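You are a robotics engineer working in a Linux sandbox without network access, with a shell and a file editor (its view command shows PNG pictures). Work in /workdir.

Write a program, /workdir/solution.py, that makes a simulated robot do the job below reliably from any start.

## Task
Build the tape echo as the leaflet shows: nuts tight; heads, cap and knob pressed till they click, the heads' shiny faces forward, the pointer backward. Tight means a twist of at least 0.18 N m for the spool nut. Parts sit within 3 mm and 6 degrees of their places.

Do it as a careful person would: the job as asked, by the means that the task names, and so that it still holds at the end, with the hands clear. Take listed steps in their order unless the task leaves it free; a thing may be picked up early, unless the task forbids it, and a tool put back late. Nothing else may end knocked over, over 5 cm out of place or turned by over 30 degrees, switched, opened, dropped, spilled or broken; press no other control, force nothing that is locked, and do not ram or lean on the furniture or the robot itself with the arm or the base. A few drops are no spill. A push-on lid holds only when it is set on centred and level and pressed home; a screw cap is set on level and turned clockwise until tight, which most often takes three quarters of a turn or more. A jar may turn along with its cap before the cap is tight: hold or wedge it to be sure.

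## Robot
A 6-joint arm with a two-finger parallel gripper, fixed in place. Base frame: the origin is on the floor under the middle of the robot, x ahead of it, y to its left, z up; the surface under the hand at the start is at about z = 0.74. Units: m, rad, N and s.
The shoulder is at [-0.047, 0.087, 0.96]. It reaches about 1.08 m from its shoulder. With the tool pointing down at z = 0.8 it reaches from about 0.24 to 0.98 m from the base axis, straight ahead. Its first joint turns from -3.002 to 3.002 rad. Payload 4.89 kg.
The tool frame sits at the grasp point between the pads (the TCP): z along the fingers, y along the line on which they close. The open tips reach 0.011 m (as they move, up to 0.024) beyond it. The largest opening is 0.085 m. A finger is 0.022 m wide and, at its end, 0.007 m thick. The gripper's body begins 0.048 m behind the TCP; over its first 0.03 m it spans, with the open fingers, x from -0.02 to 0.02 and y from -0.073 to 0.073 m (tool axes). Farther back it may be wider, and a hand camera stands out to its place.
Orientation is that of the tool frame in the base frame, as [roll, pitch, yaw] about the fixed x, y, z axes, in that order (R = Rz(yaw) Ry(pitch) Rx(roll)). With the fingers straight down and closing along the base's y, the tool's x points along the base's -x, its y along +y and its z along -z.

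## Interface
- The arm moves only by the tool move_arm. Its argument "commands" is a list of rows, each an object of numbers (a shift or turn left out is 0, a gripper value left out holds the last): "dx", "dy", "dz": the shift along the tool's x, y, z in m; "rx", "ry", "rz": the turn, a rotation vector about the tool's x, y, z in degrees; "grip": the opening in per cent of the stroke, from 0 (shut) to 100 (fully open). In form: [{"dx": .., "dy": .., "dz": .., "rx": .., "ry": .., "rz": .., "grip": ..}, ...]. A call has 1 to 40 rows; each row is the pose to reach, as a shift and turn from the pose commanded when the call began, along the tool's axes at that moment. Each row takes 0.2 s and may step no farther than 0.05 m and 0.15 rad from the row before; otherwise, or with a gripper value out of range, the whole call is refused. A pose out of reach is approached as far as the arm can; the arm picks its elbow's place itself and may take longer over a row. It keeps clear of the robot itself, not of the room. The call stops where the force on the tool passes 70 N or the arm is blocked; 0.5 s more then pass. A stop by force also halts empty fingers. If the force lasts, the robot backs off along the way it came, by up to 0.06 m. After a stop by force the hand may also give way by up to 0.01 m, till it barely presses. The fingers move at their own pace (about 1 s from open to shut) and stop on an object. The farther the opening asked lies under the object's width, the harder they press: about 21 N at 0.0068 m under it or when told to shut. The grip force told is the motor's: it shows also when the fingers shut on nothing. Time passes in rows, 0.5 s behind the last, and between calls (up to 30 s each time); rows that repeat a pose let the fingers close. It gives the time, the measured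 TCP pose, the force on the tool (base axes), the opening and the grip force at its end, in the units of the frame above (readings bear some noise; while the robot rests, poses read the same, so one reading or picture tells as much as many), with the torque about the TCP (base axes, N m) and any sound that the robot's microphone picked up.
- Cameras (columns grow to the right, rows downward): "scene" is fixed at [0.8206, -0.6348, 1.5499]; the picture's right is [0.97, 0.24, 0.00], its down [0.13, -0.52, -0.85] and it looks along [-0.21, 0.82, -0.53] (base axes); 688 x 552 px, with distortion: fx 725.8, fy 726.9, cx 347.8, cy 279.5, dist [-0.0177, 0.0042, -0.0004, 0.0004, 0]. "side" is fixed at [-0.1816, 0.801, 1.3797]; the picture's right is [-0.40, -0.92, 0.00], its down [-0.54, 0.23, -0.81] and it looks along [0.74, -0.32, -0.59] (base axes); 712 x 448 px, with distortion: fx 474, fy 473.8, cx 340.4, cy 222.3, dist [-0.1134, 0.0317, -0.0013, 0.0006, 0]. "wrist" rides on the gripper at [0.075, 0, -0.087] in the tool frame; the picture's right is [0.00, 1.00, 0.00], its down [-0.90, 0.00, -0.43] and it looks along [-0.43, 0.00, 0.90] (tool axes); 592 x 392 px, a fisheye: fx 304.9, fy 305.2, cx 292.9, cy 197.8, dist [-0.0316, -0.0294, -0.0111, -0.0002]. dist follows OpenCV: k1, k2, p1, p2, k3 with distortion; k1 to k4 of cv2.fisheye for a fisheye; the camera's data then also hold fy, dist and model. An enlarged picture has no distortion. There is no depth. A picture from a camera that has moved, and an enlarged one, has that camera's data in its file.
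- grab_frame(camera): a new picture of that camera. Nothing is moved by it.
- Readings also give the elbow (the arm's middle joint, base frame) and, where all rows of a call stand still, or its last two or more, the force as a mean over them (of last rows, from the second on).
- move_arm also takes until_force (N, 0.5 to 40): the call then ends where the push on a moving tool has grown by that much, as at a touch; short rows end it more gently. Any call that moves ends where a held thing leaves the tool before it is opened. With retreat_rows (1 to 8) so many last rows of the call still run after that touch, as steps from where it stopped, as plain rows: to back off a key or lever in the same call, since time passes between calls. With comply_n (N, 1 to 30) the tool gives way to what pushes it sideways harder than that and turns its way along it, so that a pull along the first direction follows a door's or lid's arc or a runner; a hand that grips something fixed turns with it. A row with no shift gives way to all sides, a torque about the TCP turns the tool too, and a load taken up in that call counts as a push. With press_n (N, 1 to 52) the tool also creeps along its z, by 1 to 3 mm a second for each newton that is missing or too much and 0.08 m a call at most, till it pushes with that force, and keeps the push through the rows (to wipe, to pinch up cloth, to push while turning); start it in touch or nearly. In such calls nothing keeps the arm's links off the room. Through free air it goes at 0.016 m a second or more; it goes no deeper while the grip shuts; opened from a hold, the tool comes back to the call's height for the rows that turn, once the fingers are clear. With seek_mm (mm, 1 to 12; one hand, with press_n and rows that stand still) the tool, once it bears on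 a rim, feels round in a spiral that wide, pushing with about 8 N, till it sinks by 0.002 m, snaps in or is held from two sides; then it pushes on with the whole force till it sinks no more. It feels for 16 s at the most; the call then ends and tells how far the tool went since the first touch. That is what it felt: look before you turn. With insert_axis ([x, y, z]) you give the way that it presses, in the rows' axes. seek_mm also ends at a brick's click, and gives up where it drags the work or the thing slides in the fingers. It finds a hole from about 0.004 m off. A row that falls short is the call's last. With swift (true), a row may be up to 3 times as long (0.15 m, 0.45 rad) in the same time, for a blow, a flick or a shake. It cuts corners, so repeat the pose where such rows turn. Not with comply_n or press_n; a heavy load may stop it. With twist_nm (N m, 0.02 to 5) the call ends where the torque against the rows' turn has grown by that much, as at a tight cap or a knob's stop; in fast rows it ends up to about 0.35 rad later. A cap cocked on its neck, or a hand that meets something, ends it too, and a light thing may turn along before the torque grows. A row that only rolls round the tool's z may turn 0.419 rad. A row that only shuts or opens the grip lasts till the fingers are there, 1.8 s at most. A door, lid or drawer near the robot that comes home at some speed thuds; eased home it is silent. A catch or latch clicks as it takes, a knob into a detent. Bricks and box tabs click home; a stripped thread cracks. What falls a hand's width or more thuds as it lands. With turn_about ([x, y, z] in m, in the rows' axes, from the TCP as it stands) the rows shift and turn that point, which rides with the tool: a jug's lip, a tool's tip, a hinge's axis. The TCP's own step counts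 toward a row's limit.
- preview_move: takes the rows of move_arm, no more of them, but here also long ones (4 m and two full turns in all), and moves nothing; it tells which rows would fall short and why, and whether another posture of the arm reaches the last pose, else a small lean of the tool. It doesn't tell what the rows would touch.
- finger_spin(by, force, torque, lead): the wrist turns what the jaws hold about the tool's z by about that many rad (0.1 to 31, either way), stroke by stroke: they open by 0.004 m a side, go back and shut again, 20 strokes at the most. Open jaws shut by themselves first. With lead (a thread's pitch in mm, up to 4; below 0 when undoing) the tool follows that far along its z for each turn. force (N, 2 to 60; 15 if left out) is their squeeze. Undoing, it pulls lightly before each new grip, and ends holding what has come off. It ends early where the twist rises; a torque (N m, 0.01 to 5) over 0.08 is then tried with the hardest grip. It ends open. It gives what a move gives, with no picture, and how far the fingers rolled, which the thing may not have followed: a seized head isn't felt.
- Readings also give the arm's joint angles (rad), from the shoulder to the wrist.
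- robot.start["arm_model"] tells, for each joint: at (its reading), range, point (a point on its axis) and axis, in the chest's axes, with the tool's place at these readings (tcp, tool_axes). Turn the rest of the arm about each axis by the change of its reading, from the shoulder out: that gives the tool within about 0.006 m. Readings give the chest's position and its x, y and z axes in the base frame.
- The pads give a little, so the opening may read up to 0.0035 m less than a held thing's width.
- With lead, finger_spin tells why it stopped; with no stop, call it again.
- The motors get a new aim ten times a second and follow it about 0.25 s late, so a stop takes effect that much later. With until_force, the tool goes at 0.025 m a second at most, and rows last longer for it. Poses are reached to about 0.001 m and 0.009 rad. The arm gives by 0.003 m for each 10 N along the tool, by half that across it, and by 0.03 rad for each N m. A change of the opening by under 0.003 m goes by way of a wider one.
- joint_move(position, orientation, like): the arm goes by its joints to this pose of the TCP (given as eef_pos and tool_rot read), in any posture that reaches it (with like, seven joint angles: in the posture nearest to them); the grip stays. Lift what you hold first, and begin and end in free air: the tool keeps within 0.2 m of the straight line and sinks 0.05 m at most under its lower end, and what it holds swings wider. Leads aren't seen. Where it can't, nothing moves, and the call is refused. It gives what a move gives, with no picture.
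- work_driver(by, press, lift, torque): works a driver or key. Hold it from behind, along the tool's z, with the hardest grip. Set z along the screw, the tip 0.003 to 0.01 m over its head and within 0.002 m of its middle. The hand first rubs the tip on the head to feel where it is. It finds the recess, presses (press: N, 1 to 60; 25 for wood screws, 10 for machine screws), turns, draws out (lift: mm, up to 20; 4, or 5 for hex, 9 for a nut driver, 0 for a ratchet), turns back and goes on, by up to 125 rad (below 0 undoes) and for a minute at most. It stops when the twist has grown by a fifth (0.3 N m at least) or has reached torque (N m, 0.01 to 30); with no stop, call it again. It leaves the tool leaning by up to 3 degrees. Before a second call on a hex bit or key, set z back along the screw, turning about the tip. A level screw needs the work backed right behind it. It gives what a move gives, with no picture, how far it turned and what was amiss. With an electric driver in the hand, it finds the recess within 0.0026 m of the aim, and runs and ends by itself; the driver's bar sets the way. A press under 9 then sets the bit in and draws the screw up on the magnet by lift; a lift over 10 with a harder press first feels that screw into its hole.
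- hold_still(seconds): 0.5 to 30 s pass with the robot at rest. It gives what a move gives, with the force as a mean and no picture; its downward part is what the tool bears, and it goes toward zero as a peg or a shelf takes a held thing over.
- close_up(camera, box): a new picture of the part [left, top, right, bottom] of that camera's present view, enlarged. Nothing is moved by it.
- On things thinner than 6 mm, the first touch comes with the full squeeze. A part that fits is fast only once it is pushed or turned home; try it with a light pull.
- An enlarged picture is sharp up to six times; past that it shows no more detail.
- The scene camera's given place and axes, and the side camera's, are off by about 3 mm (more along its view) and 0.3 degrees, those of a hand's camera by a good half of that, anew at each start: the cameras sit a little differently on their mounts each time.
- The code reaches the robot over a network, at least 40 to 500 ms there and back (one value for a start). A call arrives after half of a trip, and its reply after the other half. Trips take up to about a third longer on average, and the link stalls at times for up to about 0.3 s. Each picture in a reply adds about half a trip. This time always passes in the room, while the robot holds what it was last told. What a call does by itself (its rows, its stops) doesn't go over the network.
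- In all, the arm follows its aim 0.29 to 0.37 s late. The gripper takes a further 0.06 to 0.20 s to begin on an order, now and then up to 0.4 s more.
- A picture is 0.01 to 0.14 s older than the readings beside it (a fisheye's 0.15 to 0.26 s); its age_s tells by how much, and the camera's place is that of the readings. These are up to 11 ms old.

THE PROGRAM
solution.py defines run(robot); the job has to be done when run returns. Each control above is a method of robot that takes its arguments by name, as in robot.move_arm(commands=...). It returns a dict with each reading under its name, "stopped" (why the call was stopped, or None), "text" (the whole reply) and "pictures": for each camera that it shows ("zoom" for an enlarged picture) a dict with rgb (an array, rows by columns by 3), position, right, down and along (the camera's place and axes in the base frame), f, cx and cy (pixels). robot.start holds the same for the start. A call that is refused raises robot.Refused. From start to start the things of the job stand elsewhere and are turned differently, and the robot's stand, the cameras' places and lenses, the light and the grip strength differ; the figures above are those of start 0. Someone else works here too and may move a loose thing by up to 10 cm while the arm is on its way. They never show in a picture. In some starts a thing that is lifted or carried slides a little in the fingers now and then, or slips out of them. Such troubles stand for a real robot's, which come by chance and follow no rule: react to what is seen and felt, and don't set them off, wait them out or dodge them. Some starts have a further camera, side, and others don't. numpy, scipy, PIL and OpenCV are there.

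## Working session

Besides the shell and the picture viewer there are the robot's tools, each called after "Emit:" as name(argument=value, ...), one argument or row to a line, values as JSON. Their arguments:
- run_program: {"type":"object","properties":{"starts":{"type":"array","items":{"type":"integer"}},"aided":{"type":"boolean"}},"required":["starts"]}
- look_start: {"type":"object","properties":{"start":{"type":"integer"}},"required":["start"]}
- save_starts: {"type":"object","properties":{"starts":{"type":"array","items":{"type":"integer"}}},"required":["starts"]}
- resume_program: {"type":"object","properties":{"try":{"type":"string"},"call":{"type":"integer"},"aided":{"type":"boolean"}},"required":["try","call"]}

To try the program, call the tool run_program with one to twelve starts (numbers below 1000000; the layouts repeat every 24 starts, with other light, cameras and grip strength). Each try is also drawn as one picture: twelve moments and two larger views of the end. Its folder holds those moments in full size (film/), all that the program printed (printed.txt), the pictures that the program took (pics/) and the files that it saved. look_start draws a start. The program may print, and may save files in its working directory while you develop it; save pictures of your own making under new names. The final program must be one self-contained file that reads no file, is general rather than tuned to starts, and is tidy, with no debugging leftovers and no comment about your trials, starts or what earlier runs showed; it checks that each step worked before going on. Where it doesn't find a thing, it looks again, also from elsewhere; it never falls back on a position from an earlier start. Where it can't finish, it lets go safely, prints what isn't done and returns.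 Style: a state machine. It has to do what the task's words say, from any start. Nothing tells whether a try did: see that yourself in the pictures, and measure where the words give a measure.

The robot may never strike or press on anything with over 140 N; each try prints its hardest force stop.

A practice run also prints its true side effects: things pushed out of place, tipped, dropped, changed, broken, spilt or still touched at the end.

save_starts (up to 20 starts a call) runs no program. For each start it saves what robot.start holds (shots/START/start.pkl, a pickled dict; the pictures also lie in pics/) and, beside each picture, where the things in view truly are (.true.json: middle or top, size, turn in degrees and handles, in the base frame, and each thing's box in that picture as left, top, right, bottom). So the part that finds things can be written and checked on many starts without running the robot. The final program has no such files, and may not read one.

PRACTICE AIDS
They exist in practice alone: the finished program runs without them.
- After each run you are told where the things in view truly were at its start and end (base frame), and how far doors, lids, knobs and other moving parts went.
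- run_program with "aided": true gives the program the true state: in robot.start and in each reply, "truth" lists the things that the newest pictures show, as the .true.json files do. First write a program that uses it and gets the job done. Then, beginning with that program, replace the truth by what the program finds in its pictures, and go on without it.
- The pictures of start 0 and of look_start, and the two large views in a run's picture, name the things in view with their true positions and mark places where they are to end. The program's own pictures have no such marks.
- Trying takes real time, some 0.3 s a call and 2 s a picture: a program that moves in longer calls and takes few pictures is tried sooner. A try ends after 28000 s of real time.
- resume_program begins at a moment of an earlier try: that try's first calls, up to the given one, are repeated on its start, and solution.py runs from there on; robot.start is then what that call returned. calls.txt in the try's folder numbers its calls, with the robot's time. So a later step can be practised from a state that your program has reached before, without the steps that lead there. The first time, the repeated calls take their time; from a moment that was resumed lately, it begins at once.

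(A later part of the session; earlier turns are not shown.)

```bash
cd /workdir; for s in 80 83; do grep -B2 "comma=38" runs/028_start$s/log.txt | cut -c1-150 | sed 's/-> \[[^]]*\]//'; echo; done; echo; for f in runs/02[23568]*/log.txt; do grep -m1 "twist=0.12" $f | sed 's/.* g \([0-9.]*\) q6.*/\1/'; done | sort -n | tr '\n' ' '
```

```text
    664.8 move_ comma=6  F [-0.2, 0.9, -0.2] Tz -0.02 gap 33.9 g 0.0 q6 -1.51 
    666.1 move_ comma=1  F [1.45, 0.71, 0.19] Tz -0.02 gap 25.7 g 24.1 q6 -1.50 
    678.4 move_ comma=38 twist=0.37  F [0.8, 0.3, -0.6] Tz 0.15 gap 25.8 g 23.5 q6 -0.01 
--
    681.0 move_ comma=4  F [-0.3, 0.5, 0.3] Tz 0.0 gap 34.2 g 0.1 q6 -1.50 
    682.4 move_ comma=1  F [0.27, 0.33, 0.21] Tz 0.05 gap 25.7 g 23.7 q6 -1.50 
    683.4 move_ comma=38 twist=0.21  F [0.3, -0.7, -0.2] Tz -0.11 gap 25.7 g 24.1 q6 -1.48 stopped in row 3: the torque grew by 
--
    794.3 move_ comma=1  F [0.5, 1.2, -0.2] Tz 0.01 gap 34.1 g 0.1 q6 -1.51 
    795.6 move_ comma=1  F [-0.45, -0.16, -0.02] Tz -0.01 gap 24.8 g 24.0 q6 -1.51 
    807.5 move_ comma=38 twist=0.36  F [-0.2, -0.4, 0.6] Tz 0.0 gap 24.9 g 23.5 q6 -0.01 
--
    810.8 move_ comma=4  F [0.4, 0.1, 0.2] Tz 0.02 gap 34.5 g 0.0 q6 -1.50 
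    812.1 move_ comma=1  F [-0.86, -0.12, 0.39] Tz 0.02 gap 25.7 g 23.8 q6 -1.50 
    815.0 move_ comma=38 twist=0.24  F [0.1, 0.6, -0.6] Tz -0.16 gap 24.9 g 24.0 q6 -1.19 stopped in row 10: the torque grew by t

    641.8 move_ comma=8  F [-0.2, -0.6, 0.6] Tz 0.02 gap 34.1 g 0.0 q6 -1.50 
    643.2 move_ comma=1  F [0.42, -0.5, 0.09] Tz 0.01 gap 25.8 g 21.0 q6 -1.50 
    654.9 move_ comma=38 twist=0.34  F [0.1, 0.0, -0.2] Tz 0.18 gap 25.8 g 21.4 q6 -0.01 
--
    657.9 move_ comma=4  F [0.5, 0.5, 0.5] Tz -0.01 gap 33.8 g 0.1 q6 -1.51 
    659.4 move_ comma=1  F [0.01, 0.03, 0.04] Tz -0.04 gap 25.0 g 21.1 q6 -1.50 
    665.0 move_ comma=38 twist=0.3  F [0.3, -0.4, -0.9] Tz -0.02 gap 25.0 g 21.1 q6 -0.77 stopped in row 20: the torque grew by 
--
    781.1 move_ comma=6  F [0.3, -0.5, 1.0] Tz 0.02 gap 33.7 g 0.0 q6 -1.51 
    782.5 move_ comma=1  F [-0.03, -0.27, -0.09] Tz 0.02 gap 25.7 g 21.1 q6 -1.51 
    793.7 move_ comma=38 twist=0.33  F [-0.6, 1.2, -0.8] Tz 0.18 gap 25.7 g 21.1 q6 -0.01 
--
    796.8 move_ comma=4  F [0.7, 0.7, -0.1] Tz 0.02 gap 33.9 g 0.1 q6 -1.50 
    798.2 move_ comma=1  F [-0.18, 0.26, -0.01] Tz 0.03 gap 24.6 g 21.0 q6 -1.49 
    799.4 move_ comma=38 twist=0.23  F [0.4, 0.4, 0.6] Tz -0.04 gap 24.6 g 21.1 q6 -1.48 stopped in row 3: the torque grew by the


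21.0 21.0 21.2 21.5 21.6 23.7 24.0 25.1 28.0 28.6 28.7 28.7 29.5 29.6 29.7 29.7 30.2 30.2 30.4 30.9 31.6 32.2 32.2 32.2 32.8 32.8 32.9 33.1 33.8 34.4 34.7 35.1 35.4 35.6 36.2 36.5 39.1 39.4 39.8 40.0 41.2 41.4 41.5 42.1 42.1 42.1 42.5 42.8 42.8 43.4 44.0 44.2 
```

```bash
cd /workdir; ls; wc -l src/*.py; cat dev/build.sh
```

```text
dev
pics
runs
shots
solution.py
src
start0
tools_truth.py
    89 src/00_head.py
   109 src/10_shapes.py
   178 src/20_vision.py
    61 src/30_bench.py
   157 src/40_parts.py
   331 src/45_search.py
   215 src/50_arm.py
    93 src/60_world.py
   202 src/65_grasps.py
   522 src/70_job.py
  1957 total
cd /workdir; cat src/*.py "$@" > solution.py; python3 -c "import ast;ast.parse(open('solution.py').read())"; wc -l solution.py; date
```

```bash
cd /workdir; cat src/70_job.py
```

```text
# ---------------------------------------------------------------- the job

# Looks at the deck's marks from all sides: (x, y) in mm, radius, distance and side.
DECK_LOOKS = [((-40, -30), 0.11, 0.27, (-0.7, 0, 1)), ((-40, -55), 0.06, 0.17, (-0.4, -0.4, 1)),
              ((-18, -50), 0.10, 0.25, (0, -1, 1)), ((0, -55), 0.06, 0.17, (0.5, -0.2, 1)),
              ((20, -30), 0.13, 0.30, (0.5, 0.1, 1))]
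ROUND_THE_DECK = [(210, -40), (220, 110), (390, 120), (390, -40), (340, -190), (170, -190), (0, -180),
                  (-170, -190), (-340, -190), (-370, -40), (-370, 120), (-220, 110), (-210, -40)]
ELSEWHERE = [(-60, 0), (60, 0), *((x, -300) for x in range(-510, 511, 170)),
             *((x, y) for x in (-520, 520) for y in (-140, 0, 140))]
# For each round of a search, the two sides from which a place is seen.
SEARCH_SIDES = [((0.35, -0.1, 1), (-0.35, -0.1, 1)), ((0, -0.8, 1), (0, 0.3, 1)), ((0.7, -0.5, 1), (-0.7, -0.5, 1))]
HOVER, PUSHED_HOME = 45 * MM, 2.5 * MM
NUT_WIDTH, THREAD_PITCH, THREAD_LENGTH = 26 * MM, 1.0 * MM, 7 * MM
# In N m: a nut has come down; it is tight with a good margin; it is tight if the pads slip before that.
SNUG_TWIST, TIGHT_TWISTS = 0.12, (0.35, 0.26, 0.22, 0.2)

State = enum.Enum("State", "FIND_DECK SURVEY CHOOSE SEARCH INSPECT PICK SET_DOWN CARRY INSERT SCREW PUSH CHECK "
                           "REVIEW RECOVER LET_GO END")
# How often a state may come up for one part before the job is given up.
MOST_VISITS = (dict.fromkeys(State, 25) | dict.fromkeys((State.CHOOSE, State.SEARCH, State.INSPECT), 150)
               | {State.PICK: 40, State.INSERT: 8})


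class Halted(Exception):
    """A move through free air was cut short, there is no way for it, or the part has left the hand."""


class Job:
    """The state machine. Each state is the method of its name and returns the next state."""

    def __init__(self, robot):
        self.robot, self.arm, self.world = robot, Arm(robot), None
        self.mount, self.white = Pose(), np.zeros(3)
        self.todo, self.unreviewed, self.fitted = list(SEATS), list(SEATS), {}
        self.visits = collections.Counter()
        self.seat = self.part = self.grasp = self.hold = self.seated = self.last_seen = self.unsearched = None
        self.failed, self.rejected, self.strays = [], [], []
        self.fast = self.felt = False

    def run(self):
        state = State.FIND_DECK
        while state is not State.END:
            self.visits[self.seat, state] += 1
            if self.visits[self.seat, state] > MOST_VISITS[state]:
                state = State.LET_GO
            try:
                state = getattr(self, state.name.lower())()
            except (Halted, ValueError, self.robot.Refused):
                state = State.END if state is State.LET_GO else State.RECOVER
        for seat in self.todo:
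            print("Not done:", seat.name)

    # ------------------------------------------------------------ moving and looking

    def balls(self, opening=FULL_OPENING):
        """The hand and what it holds."""
        balls = hand_balls(min(self.arm.gap, opening))
        if self.hold is None:
            return balls
        points = self.hold(self.part.kind.shape.points[::4])
        return np.vstack([balls, np.c_[points, np.zeros(len(points))]])

    def travel(self, goals, opening=None):
        """Goes to the first of the tool poses to which a way leads; gives its number, or None."""
        carried = None if self.hold is None else self.part
        for number, goal in enumerate(itertools.islice(goals, 10)):
            way = self.world.route(self.arm.aim, goal, self.balls(opening or FULL_OPENING), carried)
            if way:
                self.insist(self.arm.follow(way, opening, rest=3))
                return number
        return None

    def withdraw(self, distance=STANDOFF, **options):
        """Takes the hand straight up or back along its fingers, whichever leaves more room."""
        aim, carried = self.arm.aim, None if self.hold is None else self.part
        ways = [unit(share * UP - (1 - share) * aim.R[:, 2]) for share in (1, 0.5, 0)]
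        steps = np.linspace(0.1, 1, 10)[:, None] * distance
        rooms = [self.world.clearance(aim.p + steps * way, np.tile(aim.R, (len(steps), 1, 1)), self.balls(), carried)
                 for way in ways]
        best = np.argmax([min(room.min(), 3 * MM) + 0.01 * np.minimum(room, 3 * MM).mean() for room in rooms])
        self.insist(self.arm.move(aim.moved(distance * ways[best]), 0.01, **options))

    def picture(self, point, radius, subject=None):
        """A view from where the camera is; all that is known to stand in its way is left out, but the subject."""
        view = View(self.arm.close_up(point, radius), self.mount, self.white)
        view.screens = [*self.world.fixtures()[:3], (finger_shape(self.arm.gap), self.arm.pose),
                        *((part.kind.shape, part.pose) for part in self.world.fitted if part is not subject)]
        view.props = [(part.kind.shape, part.pose) for part in self.world.loose]
        return view

    def look(self, point, radius, distance, side, subject=None):
        """A list with the view of a point from a side (in the deck's frame); empty if the arm can't get there."""
        world = self.world
        goals = world.viewpoints(point, distance, world.deck.R @ side, self.arm.joints(), hand_balls(FULL_OPENING))
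        return [] if self.travel(goals, FULL_OPENING) is None else [self.picture(point, radius, subject)]

    def far_views(self):
        """Yields whole pictures of the fixed cameras, then of the hand's camera as it turns on the spot."""
        def whole(camera):
            height, width = self.robot.start["pictures"][camera]["rgb"].shape[:2]
            return View(self.robot.close_up(camera=camera, box=[0, 0, width - 1, height - 1])["pictures"]["zoom"])

        yield from map(whole, [camera for camera in self.robot.start["pictures"] if camera != "wrist"])
        kinematics = self.arm.kinematics
        for R in attitude(np.arange(0, 360, 45) * DEG, 30 * DEG):
            if kinematics.allows(kinematics.solve(self.arm.aim.p, R)):
                self.arm.follow(kinematics.sweep(self.arm.aim, Pose(self.arm.aim.p, R)), rest=3)
                yield whole("wrist")

    def search_plan(self, start):
        """Yields places and sides to see them from: a start, the whole bench from there outward, and all anew."""
        points = np.array([start] + [self.world.at(*place, 0) for place in ROUND_THE_DECK + ELSEWHERE])
        points[:, 2] = floor_under(self.world.deck, points)
        for sides in SEARCH_SIDES:
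            yield from ((points[i], sides) for i in np.argsort(norm((points - points[0])[:, :2])))
            self.rejected = []

    def spare(self, kind):
        """How many more loose parts of a kind are known than are still needed; below 0 if some are missing."""
        return sum(part.kind is kind for part in self.world.loose) - sum(seat.kind is kind for seat in self.todo)

    def known(self):
        """The parts whose places are known, and what has twice been mistaken for one."""
        decoys = [part for part in self.rejected if sum(map(part.overlaps, self.rejected)) > 1]
        return self.world.loose + self.world.fitted + decoys

    def take_stock(self, views):
        """Adds the parts in the views that aren't known to lie there to the loose ones."""
        for part in find_parts([seat.kind for seat in self.todo], views, self.world.deck, self.known()):
            if self.spare(part.kind) < 0 or part.score > 0.5:
                self.world.loose.append(part)

    def measure_hold(self):
        """Brings the hold up to date with a picture and tells whether it is about what it was."""
        kind, tool, old = self.part.kind, self.arm.pose, self.hold
        view = self.picture(tool(old(kind.shape.middle)), kind.shape.radius + 14 * MM)
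        seen = in_hand(kind, tool, old, view)
        if seen.score > 0.2:
            self.hold = tool.inverse() @ seen.pose
        return norm(self.hold.p - old.p) < 3 * MM and kind.slant(self.hold.R, old.R) < 4 * DEG

    def holding(self):
        return self.hold is not None and self.arm.gap > min(9 * MM, self.grasp.width / 2)

    def insist(self, condition=True):
        """Halts unless the condition holds and the part, if one was taken, is still in the hand."""
        if not condition or (self.hold is not None and not self.holding()):
            raise Halted

    def release(self, gap):
        self.arm.relax()
        self.part.pose, self.part.lie, self.hold = self.arm.pose @ self.hold, Lie.FLAT, None
        self.arm.grip(self.grasp.width + 2 * gap)

    def forget(self, place):
        """Drops the part from the loose ones; a search, unless one is due already, will begin at its last place."""
        self.world.loose = [part for part in self.world.loose if part is not self.part]
        self.last_seen, self.unsearched = place, self.unsearched or self.search_plan(place)

    def pass_over(self):
        """Leaves the part that can't be taken, to look for another of its kind."""
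        self.forget(self.part.middle())
        self.rejected += [self.part] * 2
        return State.CHOOSE

    def missed(self, grasp):
        """Notes a grasp that came to nothing. A part that was not clearly seen is passed over sooner."""
        self.failed.append(grasp)
        return State.INSPECT if len(self.failed) % (6 if self.part.score > 0.5 else 3) else self.pass_over()

    def make_room(self):
        """Turns to a loose part that lies close to the one that the hand can't get at."""
        part = self.part
        near = [other for other in self.world.loose
                if other is not part and part.covers(other.pose(other.kind.hull), 60 * MM)]
        if not near or part.kind is not self.seat.kind:
            return self.pass_over()
        self.part = min(near, key=lambda other: norm(other.middle() - part.middle()))
        return State.INSPECT

    def rise(self):
        """The height of the held part over its seat."""
        middle = self.part.kind.shape.middle
        return (self.arm.pose(self.hold(middle)) - self.seated(middle))[2]

    def over_seat(self, height, gap):
        """Upright tool poses on the seat's axis with the finger tips at a height over it, the roomiest first."""
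        world = self.world
        R = world.deck.R @ attitude(np.arange(0, 360, 10) * DEG, 0.0)
        p = np.tile(world.deck(self.seat.place.p) + (height + tip_depth(gap)) * UP, (len(R), 1))
        room = world.clearance(p, R, hand_balls(gap, 2 * MM))
        effort = np.abs(world.kinematics.solve(p, R) - self.arm.joints()).max(-1)
        return [Pose(p[i], R[i]) for i in np.argsort(0.1 * effort - 100 * np.minimum(room, 6 * MM)) if room[i] > -0.5]

    # ------------------------------------------------------------ the states

    def find_deck(self):
        """Finds the deck, and from its marks the true place and the colours of the hand's camera."""
        deck = next(filter(None, map(find_deck, self.far_views())), None)
        if deck is None:
            return State.LET_GO
        world = self.world = World(self.arm.kinematics, deck)
        views = self.look(world.at(-10, -10, 0), 0.16, 0.36, (0, -0.3, 1))
        world.deck = next(filter(None, map(find_deck, views)), deck)
        for place, radius, distance, side in DECK_LOOKS:
            views += self.look(world.at(*place, 0), radius, distance, side)
        if len(views) < 3:
            return State.FIND_DECK
        for view in views:
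            view.screens = view.screens[3:]
        share, world.deck, mount = calibrate(DECK_MARKS, world.deck, views)
        if share < max(0.4, 0.85 - 0.07 * self.visits[None, State.FIND_DECK]):
            return State.FIND_DECK
        plate = np.array([world.at(x, y, 0) for x in range(-120, 121, 8) for y in range(-80, 81, 8)])
        self.white = np.median(np.vstack([view.colours(plate)[view.shows(plate)] for view in views]), 0)
        self.mount, self.last_seen = mount, world.deck.p
        return State.SURVEY

    def survey(self):
        """Looks all round the deck for the parts."""
        points = [self.world.at(*place, BOARD_Z) for place in ROUND_THE_DECK]
        self.take_stock([view for point in points for view in self.look(point, 0.135, 0.36, UP)])
        return State.CHOOSE

    def choose(self):
        """Takes up the leaflet's next step."""
        if not self.todo:
            return State.REVIEW
        if self.seat is not self.todo[0]:
            self.seat, self.unsearched, self.failed, self.rejected = self.todo[0], None, [], []
        if self.spare(self.seat.kind) < 0:
            return State.SEARCH
        self.part = max((part for part in self.world.loose if part.kind is self.seat.kind), key=lambda part: part.score)
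        return State.INSPECT

    def search(self):
        """Goes on with the search for a missing part, or begins one."""
        world, kind = self.world, self.seat.kind
        self.unsearched = self.unsearched or self.search_plan(world.deck.p)
        while not self.strays:
            point, sides = next(self.unsearched, (None, None))
            if point is None:
                return State.LET_GO
            views = [view for side in sides for view in self.look(point, 0.135, 0.34, side)]
            known = self.known()
            self.take_stock(views)
            self.strays = [part for part in world.loose if part.kind is kind and part not in known]
            world.loose = [part for part in world.loose if part not in self.strays]
            if len(views) > 1:
                sure = [part for part in known if part not in world.loose or self.spare(part.kind) <= 0]
                self.strays += find_strays(kind, views, world.deck, point, sure + self.strays)
        self.part = self.strays.pop(0)
        world.loose.append(self.part)
        return State.INSPECT

    def inspect(self):
        """Looks closely whether the part is what it seemed, from more sides as long as it isn't clear how it lies."""
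        part, kind, deck = self.part, self.part.kind, self.world.deck
        first = heading(deck.local(self.world.kinematics.base) - deck.local(part.pose.p))
        views, found, best = [], [part], None
        for angle, slope in ((0, 0.55), (2.1, 0.9), (-2.1, 0.9)):
            side = (slope * np.cos(first + angle), slope * np.sin(first + angle), 1)
            views = self.look(part.middle(), kind.shape.radius + 22 * MM, 0.19, side) + views
            if not views:
                continue
            found = [fresh for old in found[:2] for fresh in refit(kind, old.pose, views, deck, old.lie)]
            found += recognise([kind], views, (best or part).middle(), deck, 0.8, anyhow=True)
            found.sort(key=lambda other: -other.weight)
            best = next(iter(found), None)
            if best is None or best.score < 0.15:
                break
            rival = max([0] + [other.weight for other in found if kind.angle(other.pose.R, best.pose.R) > 20 * DEG
                               or norm(other.middle() - best.middle()) > 6 * MM])
            plain = best.score > 0.6 and kind.slant(best.pose.R, np.eye(3)) < 3 * DEG and kind is not COVER
            if best.score > 0.5 and best.weight > 1.08 * rival and (plain or len(views) > 1):
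                break
        kinds = [other for other in dict.fromkeys(seat.kind for seat in self.todo) if other is not kind]
        lost = best is None or best.score < BELIEVED or any(
            other.weight > best.weight and other.overlaps(best)
            for other in recognise(kinds, views, best.middle(), deck, best.score))
        if lost:
            self.forget(part.middle())
            self.rejected.append(part)
        else:
            part.pose, part.lie, part.score = best.pose, best.lie, best.score
            self.world.loose = [other for other in self.world.loose if other is part or not other.overlaps(part)]
        self.take_stock([self.picture(part.middle(), 0.1)])
        return State.CHOOSE if lost else State.PICK

    def pick(self):
        """Comes to the part, makes sure that it is still there, and takes it."""
        arm, world, part, kind = self.arm, self.world, self.part, self.part.kind
        seat = self.seat if kind is self.seat.kind else None
        choices = (itertools.islice(grasps(world, part, seat, arm.joints(), self.failed, askew), 12)
                   for askew in (len(self.failed) % 6 > 2, len(self.failed) % 6 < 3))
        for grasp in itertools.chain.from_iterable(choices):
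            if self.travel([backed(grasp.tool)], grasp.opening) is not None:
                break
        else:
            return self.make_room()
        view = self.picture(part.middle(), kind.shape.radius + 18 * MM)
        fresh = refit(kind, part.pose, [view], world.deck, Lie.FLAT)
        if view.shows(part.pose(kind.hull[::20])).mean() > 0.5 and not (fresh and fresh[0].score > 0.2):
            return self.missed(grasp)
        shift = (fresh[0].middle() - part.middle()) * (1, 1, 0) if fresh else np.zeros(3)
        part.pose, goal = part.pose.moved(shift), grasp.tool.moved(shift)
        if norm(shift) > 2.5 * MM:
            return State.PICK
        arm.settle(backed(goal), 0.9 * MM)
        if arm.follow(straight(arm.aim, backed(goal, 12 * MM), 5 * MM) + straight(backed(goal, 12 * MM), goal, 3 * MM),
                      until_force=7):
            arm.settle(goal, 1.2 * MM)
        arm.relax()
        miss = goal.local(arm.pose.p)
        if norm(miss) < 3.5 * MM:
            arm.grip(0)
            if grasp.narrowest < arm.gap < grasp.widest:
                self.grasp, self.hold = grasp, grasp.hold.moved(-miss * (1, 0, 1))
                self.unsearched, self.strays, self.failed, self.felt = None, [], [], False
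                self.withdraw()
                return State.CARRY if grasp.direct else State.SET_DOWN
            arm.grip(grasp.opening)
        arm.move(backed(goal), 0.01)
        return self.missed(grasp)

    def set_down(self):
        """Sets the held part down on a free spot: upright, or else where the hand can go on turning it."""
        arm, world, part = self.arm, self.world, self.part
        places = resting_places(world, part, self.hold, self.grasp.width, arm.joints())
        if places and part.kind.slant(places[0].R @ self.hold.R, np.eye(3)) > 60 * DEG:
            handy = (place for place in places[:150:5]
                     if any(grasps(world, Part(part.kind, place @ self.hold), None, arm.joints(), [], False)))
            places = [*itertools.islice(handy, 1), *places]
        number = self.travel(place.moved(25 * MM * UP) for place in places)
        self.insist(number is not None)
        if not self.measure_hold() and self.visits[self.seat, State.SET_DOWN] % 2:
            return State.SET_DOWN
        balls = self.balls()
        centres = places[number](balls[:, :3])
        place = places[number].moved((floor_under(world.deck, centres) + balls[:, 3] - centres[:, 2]).max() * UP)
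        arm.move(place.moved(-3 * MM * UP), 2 * MM, until_force=5)
        self.insist()
        if arm.pose.p[2] > place.p[2] + 7 * MM:
            world.loose.append(Part(part.kind, place @ self.hold))
            self.withdraw()
            return State.SET_DOWN
        self.release(6 * MM)
        arm.move(backed(arm.aim), 0.01)
        return State.INSPECT if part.kind is self.seat.kind else State.CHOOSE

    def carry(self):
        """Brings the part over its post and sees how it lies in the fingers."""
        poses = seatings(self.world, self.seat, self.part, self.hold, self.grasp.width, self.arm.joints())
        lift = (HOVER - self.seat.place.p[2]) * UP
        steep = abs(self.hold.R[2, 2]) < np.cos(20 * DEG) or self.visits[self.seat, State.CARRY] % 4 == 0
        number = None if steep else self.travel((pose @ self.hold.inverse()).moved(lift) for pose in poses)
        if number is None:
            return State.SET_DOWN
        self.seated = poses[number]
        return State.INSERT if self.measure_hold() else State.CARRY

    def insert(self):
        """Lowers the part over its post, feeling for the hole if it must, and presses it home."""
        arm, seat = self.arm, self.seat
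        goal = self.seated @ self.hold.inverse()
        above = goal.moved((seat.entry + 4 * MM) * UP)
        arm.heard, smooth = "", True

        def is_down():
            return "snap" in arm.heard or self.rise() < (seat.entry - 3 * MM if seat.screws else 3 * MM)

        if arm.move(above, 5 * MM, until_force=7):
            arm.settle(above, np.array([0.5, 0.5, 1.5]) * MM)
        for _ in range(3):
            arm.move(goal.moved(-3 * MM * UP), 2 * MM, until_force=8)
            self.insist()
            if is_down():
                break
            smooth = False
            arm.press(10, seek_mm=4, insert_axis=(-UP @ arm.aim.R).tolist())
            goal = Pose((*arm.pose.p[:2], goal.p[2]), goal.R)
        if not smooth:
            arm.follow([], rest=2)
            self.measure_hold()
        if not is_down():
            self.withdraw(seat.entry + 12 * MM - self.rise())
            return State.CARRY
        for force in (14, 22):
            if seat.clicks and "snap" not in arm.heard:
                arm.press(force)
        self.fast = not (seat.clicks or seat.screws) or "snap" in arm.heard
        self.release(4 * MM)
        self.forget(self.part.middle())
        if seat.screws:
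            return State.SCREW
        self.withdraw(opening=FULL_OPENING, rest=3)
        return State.CHECK

    def screw(self):
        """Runs the nut down stroke by stroke, and turns it slowly on until it resists as a tight one does."""
        arm, home = self.arm, self.world.deck(self.seat.place.p)
        rise = min(THREAD_LENGTH, (self.part.middle() - home - NUT.shape.middle)[2])
        lowest, wide = home + (4 * MM + tip_depth(NUT_WIDTH)) * UP, NUT_WIDTH + 8 * MM

        def take(wrist):
            arm.grip(wide)
            arm.roll(wrist - arm.joints()[5])
            arm.settle(Pose(lowest + max(rise, 0) * UP, arm.aim.R), np.array([0.8, 0.8, 1.5]) * MM)
            arm.grip(0)
            return abs(arm.gap - NUT_WIDTH) < 3.5 * MM

        def resists(twist):
            return take(-1.5) and not arm.roll(1.5, 0.04, twist_nm=float(max(twist - arm.torque[2], SNUG_TWIST)))

        if norm(arm.aim.p - lowest) > 30 * MM:
            self.insist(self.travel(self.over_seat(45 * MM, wide), wide) is not None)
        arm.move(Pose(lowest + rise * UP, swing(arm.aim.R[:, 2], -UP) @ arm.aim.R), 3 * MM, until_force=7)
        self.fast = False
        for _ in range(12):
            if self.fast or not take(-2.9):
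                break
            self.fast = not arm.roll(5.8, twist_nm=SNUG_TWIST) and any(map(resists, TIGHT_TWISTS))
            rise -= THREAD_PITCH * 5.8 / (2 * np.pi)
        arm.grip(wide)
        self.withdraw(opening=FULL_OPENING, rest=3)
        return State.CHECK

    def push(self):
        """Pushes the part down with the finger tips, astride its post, and feels whether it is down."""
        arm, seat = self.arm, self.seat
        gap = 0.0 if seat.clicks else min(2 * seat.kind.shape.bounds[1][1] - 6 * MM, 14 * MM)
        poses = self.over_seat(seat.kind.shape.bounds[1][2], gap)
        number = self.travel((pose.moved((seat.entry + 15 * MM) * UP) for pose in poses), gap + 1e-6)
        self.insist(number is not None)
        arm.move(poses[number].moved(-3 * MM * UP), 2 * MM, until_force=8)
        arm.press(35 if seat.clicks else 12)
        self.fast = self.felt = abs(arm.pose.p[2] - poses[number].p[2]) < PUSHED_HOME
        self.withdraw(opening=FULL_OPENING, rest=3)
        return State.CHECK

    def check(self):
        """Looks whether the part sits in its place, from other sides too if it seems not to."""
        world, seat, kind = self.world, self.seat, self.seat.kind
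        home = world.deck @ seat.place
        middle, radius = home(kind.shape.middle), kind.shape.radius + 20 * MM
        slack = seat.entry if self.felt else 2 * SEATED if seat.screws else SEATED
        views = [self.picture(middle, radius)]
        for side in ((0.5, -0.6, 1), (-0.5, -0.6, 1), None):
            seen = on_post(seat, world.deck, views)
            if sits(seen, home, slack) or side is None:
                break
            views += self.look(middle, radius, 0.19, side)
        if sits(seen, home, slack) and self.fast:
            self.fitted[seat] = Part(kind, home)
            self.todo.remove(seat)
            world.fitted = list(self.fitted.values())
            world.loose = [part for part in world.loose if any(part.kind is other.kind for other in self.todo)]
            return State.CHOOSE
        self.part, self.last_seen = seen, middle
        if seen.score < SEEN:
            return State.CHOOSE
        remedy = State.SCREW if seat.screws else State.PUSH
        if sits(seen, home, seat.entry - 2 * MM) and self.visits[seat, remedy] < 3:
            return remedy
        world.loose.append(seen)
        return State.PICK

    def review(self):
        """Takes the hand clear of the deck and looks from there whether all that is in sight is still on it."""
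        world = self.world
        self.look(world.at(0, 0, 10), 0.16, 0.32, (0, -0.3, 1))
        while self.unreviewed:
            seat = self.unreviewed.pop(0)
            part = self.fitted[seat]
            view = self.picture(part.middle(), seat.kind.shape.radius + 20 * MM, part)
            in_sight = view.shows(part.pose(seat.kind.hull)).mean() > 0.8
            if in_sight and on_post(seat, world.deck, [view]).score < SEEN:
                world.fitted.remove(self.fitted.pop(seat))
                self.seat, self.todo, self.fast, self.felt = seat, [seat], True, False
                return State.CHECK
        return State.END

    def recover(self):
        """Gets the hand free after a stop, and sees whether it has lost its part."""
        arm, world, seat = self.arm, self.world, self.seat
        arm.follow([], rest=2)
        if self.last_seen is None:
            return State.FIND_DECK
        dropped = self.hold is not None and not self.holding()
        if dropped:
            self.forget(arm.pose(self.hold.p))
            self.hold, self.fast = None, not (seat.clicks or seat.screws)
            arm.grip(self.grasp.width + 4 * MM)
        if world.clearance(arm.aim.p[None], arm.aim.R[None], self.balls())[0] < 0.02:
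            self.withdraw(0.03, until_force=15)
        if self.hold is not None:
            return State.CARRY if self.grasp.direct else State.SET_DOWN
        if seat is None:
            return State.SURVEY
        over_post = norm((self.last_seen - world.deck(seat.place.p))[:2]) < 30 * MM
        return State.CHECK if over_post and seat in self.todo else State.CHOOSE

    def let_go(self):
        """Gives up: stands down what the hand holds, and takes the hand away."""
        for _ in range(3):
            with contextlib.suppress(Halted):
                if self.holding():
                    self.set_down()
        if self.holding():
            self.arm.move(self.arm.aim.moved(-0.35 * UP), 5 * MM, until_force=5)
            self.release(6 * MM)
            self.withdraw()
        if self.world is not None:
            self.travel([self.world.raised(self.arm.aim, 0.2, 0.05)])
        return State.END


def run(robot):
    Job(robot).run()
```

```bash
cd /workdir; sh dev/build.sh; awk 'length>120' solution.py | wc -l; grep -n "print\|open(\|import" solution.py; cat src/50_arm.py
```

```text
1957 solution.py
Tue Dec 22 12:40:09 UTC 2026
0
7:import collections
8:import contextlib
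9:import enum
10:import functools
11:import itertools
13:import cv2
14:import numpy as np
15:from numpy.lib.stride_tricks import sliding_window_view
16:from scipy import ndimage, sparse
17:from scipy.spatial.transform import Rotation
1489:            print("Not done:", seat.name)


# ---------------------------------------------------------------- the arm and its hand

FULL_OPENING = 0.085
CAMERA = Pose([0.075, 0, -0.087], turn([0, -25.43 * DEG, 0]) @ spin(90 * DEG))
GIVE = np.array([0.15, 0.15, 0.3]) * MM

# The hand as balls (x, y, z, radius) in mm: the body from the TCP, a finger from its pad's face and tip.
BODY_BALLS = [(0, 0, -85, 40), (0, -35, -85, 22), (0, 35, -85, 22), (0, 0, -125, 45), (0, 0, -165, 45),
              (0, 0, -205, 50), (85, 0, -98, 25), (58, 0, -115, 16),
              *((-46, y, z, 20) for y in (-8, 8) for z in (-88, -110))]
FINGER_BALLS = [*((x, y, z, 1) for x in (-10, -3.5, 3.5, 10) for y in (1, 6.5) for z in (-1, -8)),
                *((x, 1, z, 1) for x in (-10, 10) for z in (-16, -26, -36)),
                *((x, 9, z, 6) for x in (-3, 3) for z in (-10, -19, -28)),
                *((x, y, z, 11) for x in (-8, 8) for y, z in ((11, -44), (21, -52)))]


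def tip_depth(gap):
    """How far the finger tips reach beyond the TCP at an opening."""
    return np.sqrt(0.0572 ** 2 - (gap / 2 - 0.0055) ** 2) - 0.0332


def hand_balls(gap, padding=0.0):
    """The hand's balls in the tool's frame; `padding` makes the fingers wider and thicker, not longer."""
    finger = np.array(FINGER_BALLS, float) * MM
    finger[:, 0] += padding * np.sign(finger[:, 0])
    finger[:, 1] += padding * (finger[:, 1] > 2 * MM)
    finger += [0, gap / 2, tip_depth(gap), 0]
    knuckle = np.array([0, gap / 2 + 0.025, tip_depth(gap) - 0.051, 0.012])
    lever = np.array([0, 0.061, -0.063 - 0.28 * gap, 0.014])
    finger = np.vstack([finger, [knuckle + share * (lever - knuckle) for share in (0.35, 0.7, 1)]])
    return np.vstack([finger, finger * (1, -1, 1, 1), np.array(BODY_BALLS) * MM + [0, 0, 0, padding]])


def finger_shape(gap):
    """What the fingers hide from the hand's camera."""
    y, z = gap / 2 / MM, tip_depth(gap) / MM
    blocks = [(11.6, -0.2, 16, -40, 0.8), (21, -3, 45, -90, -35)]
    return Shape(boxes=[((-x, min(s * (y + a), s * (y + b)), z + c), (x, max(s * (y + a), s * (y + b)), z + d))
                        for x, a, b, c, d in blocks for s in (-1, 1)], edged=False)


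def attitude(yaw, pitch):
    """Tool axes with the camera towards `yaw` and the fingers pitched away from the camera's side."""
    yaw, pitch = np.broadcast_arrays(yaw, pitch)
    return spin(yaw) @ turn(pitch[..., None] * [0, 1.0, 0]) @ np.diag([1.0, -1, -1])


def straight(start, end, step=0.04):
    """Poses on the straight way to the end, the end included."""
    twist = turn_of(start.R.T @ end.R)
    count = int(max(norm(end.p - start.p) / step, norm(twist) / 0.14)) + 1
    return [Pose(start.p + (end.p - start.p) * t, start.R @ turn(twist * t))
            for t in np.arange(1, count + 1) / count]


class Kinematics:
    """Closed-form kinematics of the arm (elbow up), with lengths taken from the robot's own model."""

    def __init__(self, start):
        model = start["arm_model"]
        chest = Pose(start["chest position"], np.transpose(start["chest axes"]))
        points, axes = chest(model["point"]), np.array(model["axis"]) @ chest.R.T
        self.base = points[0]
        self.upper = norm(np.cross(points[3] - points[1], axes[1]))
        self.fore = norm(np.cross(points[4] - points[3], axes[1]))
        self.offset = (points[5] - points[0]) @ axes[1]
        self.wrist = abs((points[6] - points[5]) @ axes[5])
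        self.hand = (chest(model["tcp"]) - points[5]) @ axes[6]
        self.limits = np.array(model["range"])[[0, 1, 3, 4, 5, 6]]

    def solve(self, p, R):
        """Joint angles (..., 6) for tool poses; NaN where a pose is out of reach."""
        x, z = R[..., 0], R[..., 2]
        w = p - self.hand * z - self.base
        with np.errstate(invalid="ignore", divide="ignore"):
            pan = heading(w) - np.arcsin(self.offset / norm(w[..., :2]))
            out = np.stack([np.cos(pan), np.sin(pan), 0 * pan], -1)
            lean = np.arctan2(dot(z, out), -z[..., 2])
            a = dot(w, out) - self.wrist * np.cos(lean)
            b = w[..., 2] - self.wrist * np.sin(lean)
            elbow = np.arccos((a * a + b * b - self.upper ** 2 - self.fore ** 2) / (2 * self.upper * self.fore))
            lift = np.arctan2(a, b) - np.arctan2(self.fore * np.sin(elbow), self.upper + self.fore * np.cos(elbow))
            back = -(out * np.cos(lean)[..., None] + UP * np.sin(lean)[..., None])
            sway = np.arccos(dot(z, np.cross(UP, out)))
            roll = np.arctan2(dot(np.cross(back, x), z), dot(back, x))
        return np.stack([pan, lift, elbow, lift + elbow + lean, sway, roll], -1)

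    def allows(self, q, bend=0.16):
        """Tells which joint angles keep off the joints' ends, the stretched elbow and the folded wrist."""
        return (((q > self.limits[:, 0] + 0.06) & (q < self.limits[:, 1] - 0.06)).all(-1) & (q[..., 2] > bend)
                & (q[..., 2] < 2.5) & (q[..., 3] < 3.0) & (np.abs(q[..., 4] - np.pi / 2) < 1.1))

    def chain(self, q):
        """Tool position, tool axes and points along the forearm and wrist for joint angles (..., 6)."""
        pan, lift, elbow, pitch, sway, roll = (q[..., i, None] for i in range(6))
        out = np.concatenate([np.cos(pan), np.sin(pan), 0 * pan], -1)
        side = np.cross(UP, out)
        lean = pitch - lift - elbow
        back = -(out * np.cos(lean) + UP * np.sin(lean))
        z = (out * np.sin(lean) - UP * np.cos(lean)) * np.sin(sway) + side * np.cos(sway)
        x = back * np.cos(roll) + np.cross(z, back) * np.sin(roll)
        forearm = self.fore * (out * np.sin(lift + elbow) + UP * np.cos(lift + elbow))
        first = self.base + self.upper * (out * np.sin(lift) + UP * np.cos(lift)) + forearm
        second = first + self.offset * side
        last = second - self.wrist * back
        links = [first - share * forearm for share in (0, 0.25, 0.5)] + [(first + second) / 2, second, last]
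        return last + self.hand * z, np.stack([x, np.cross(z, x), z], -1), np.stack(links, -2)

    def sweep(self, start, end):
        """Poses on the way by the joints to the end, the end included."""
        a, b = self.solve(start.p, start.R), self.solve(end.p, end.R)
        p, R, _ = self.chain(np.linspace(a, b, 201))
        effort = np.maximum(norm(np.diff(p, axis=0)) / 0.045, norm(turn_of(R[1:] @ R[:-1].swapaxes(1, 2))) / 0.14)
        effort = np.r_[0, np.cumsum(effort + 1e-9)]
        shares = np.interp(np.linspace(0, effort[-1], int(effort[-1]) + 2), effort, np.linspace(0, 1, 201))
        p, R, _ = self.chain(a + shares[1:, None] * (b - a))
        return [Pose(*pose) for pose in zip(p, R)]


class Arm:
    """The robot's controls, with moves given as tool poses in the base frame."""

    def __init__(self, robot):
        self.robot = robot
        self.kinematics = Kinematics(robot.start)
        self.lens = robot.start["pictures"]["wrist"]
        self.heard = ""
        self._read(robot.start)
        self.aim, self.opening = self.pose, FULL_OPENING

    def _read(self, reply):
        self.pose = Pose(reply["eef_pos"], Rotation.from_euler("xyz", reply["tool_rot"]).as_matrix())
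        self.force = np.array(reply.get("mean force", reply["ft_force"]), float)
        self.torque = np.array(reply["torque"], float)
        self.gap, self.squeeze, self.stopped = reply["finger_gap"], reply["gripper_force"], reply["stopped"]
        self.heard += str(reply.get("heard") or "")

    def joints(self):
        return self.kinematics.solve(self.aim.p, self.aim.R)

    def follow(self, poses, opening=None, rest=0, **options):
        """Runs through the poses, rests for some rows and tells whether nothing stopped the tool.

        The fingers narrow before the way and widen after it.
        """
        old = self.opening
        new = old if opening is None else float(np.clip(opening, 0, FULL_OPENING))
        steps = [(self.aim, new)] * (new < old) + [(pose, min(old, new)) for pose in poses]
        steps += [([self.aim, *poses][-1], new)] * max(rest, new > old)
        for first in range(0, len(steps), 40):
            rows = []
            for pose, gap in steps[first:first + 40]:
                step = self.aim.inverse() @ pose
                values = np.round([*step.p, *turn_of(step.R) / DEG, gap / FULL_OPENING * 100], 6)
                rows.append(dict(zip(("dx", "dy", "dz", "rx", "ry", "rz", "grip"), map(float, values))))
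            self._read(self.robot.move_arm(commands=rows, **options))
            self.opening = gap
            self._track(pose, "press_n" in options)
            if self.stopped:
                return False
        return True

    def _track(self, aim, crept=False):
        """Keeps `aim`, the pose that the next rows start from, in step with what the robot did."""
        loaded = norm(self.force) > 3
        commanded = self.pose.p - loaded * self.pose.R @ (GIVE * (self.force @ self.pose.R))
        turned = norm(turn_of(aim.R.T @ self.pose.R)) > (0.05 if loaded else 0.012)
        shifted = self.stopped or crept or norm(commanded - aim.p) > 3 * MM
        self.aim = Pose(commanded if shifted else aim.p, self.pose.R if turned else aim.R)

    def move(self, goal, step=0.04, **options):
        return self.follow(straight(self.aim, goal, step), **options)

    def grip(self, opening):
        self.follow([], opening)

    def roll(self, angle, step=0.41, **options):
        """Turns the tool about its own axis and tells whether nothing stopped it."""
        count = int(abs(angle) / step) + 1
        rows = [{"rz": float(angle / DEG * (i + 1) / count)} for i in range(count)]
        self._read(self.robot.move_arm(commands=rows, **options))
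        self._track(self.aim @ Pose(R=spin(angle)))
        return not self.stopped

    def press(self, force, **options):
        """Pushes with a force, then takes the load off again."""
        self.follow([], rest=8, press_n=force, **options)
        self.relax()

    def relax(self):
        if norm(self.force) > 3:
            self.move(Pose(self.pose.p, self.aim.R))

    def settle(self, goal, slack):
        """Corrects the tool's place until it lies within the slack (for each base axis) of the goal."""
        for _ in range(3):
            miss = goal.p - self.pose.p
            if (np.abs(miss) <= slack).all():
                break
            self.aim = Pose(goal.p - 0.8 * miss, self.aim.R)
            self.move(goal)

    def close_up(self, point, radius):
        """An enlarged picture from the hand's camera of what lies within a radius of a point."""
        middle = (self.pose @ CAMERA).local(point)
        rim = middle + radius * np.array([(1, 0, 0), (0, 1, 0), (-1, 0, 0), (0, -1, 0)]) @ swing(UP, unit(middle)).T
        angle = np.arctan2(norm(rim[:, :2]), rim[:, 2])
        angle *= np.polyval([*self.lens["dist"][::-1], 1], angle ** 2)
        pixels = (self.lens["cx"], self.lens["cy"]) + self.lens["f"] * angle[:, None] * unit(rim[:, :2])
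        size = np.array(self.lens["rgb"].shape[1::-1]) - 1
        low = np.clip(pixels.min(0), 0, size - 40)
        box = [int(value) for value in (*low, *np.clip(pixels.max(0), low + 40, size))]
        return self.robot.close_up(camera="wrist", box=box)["pictures"]["zoom"]
```

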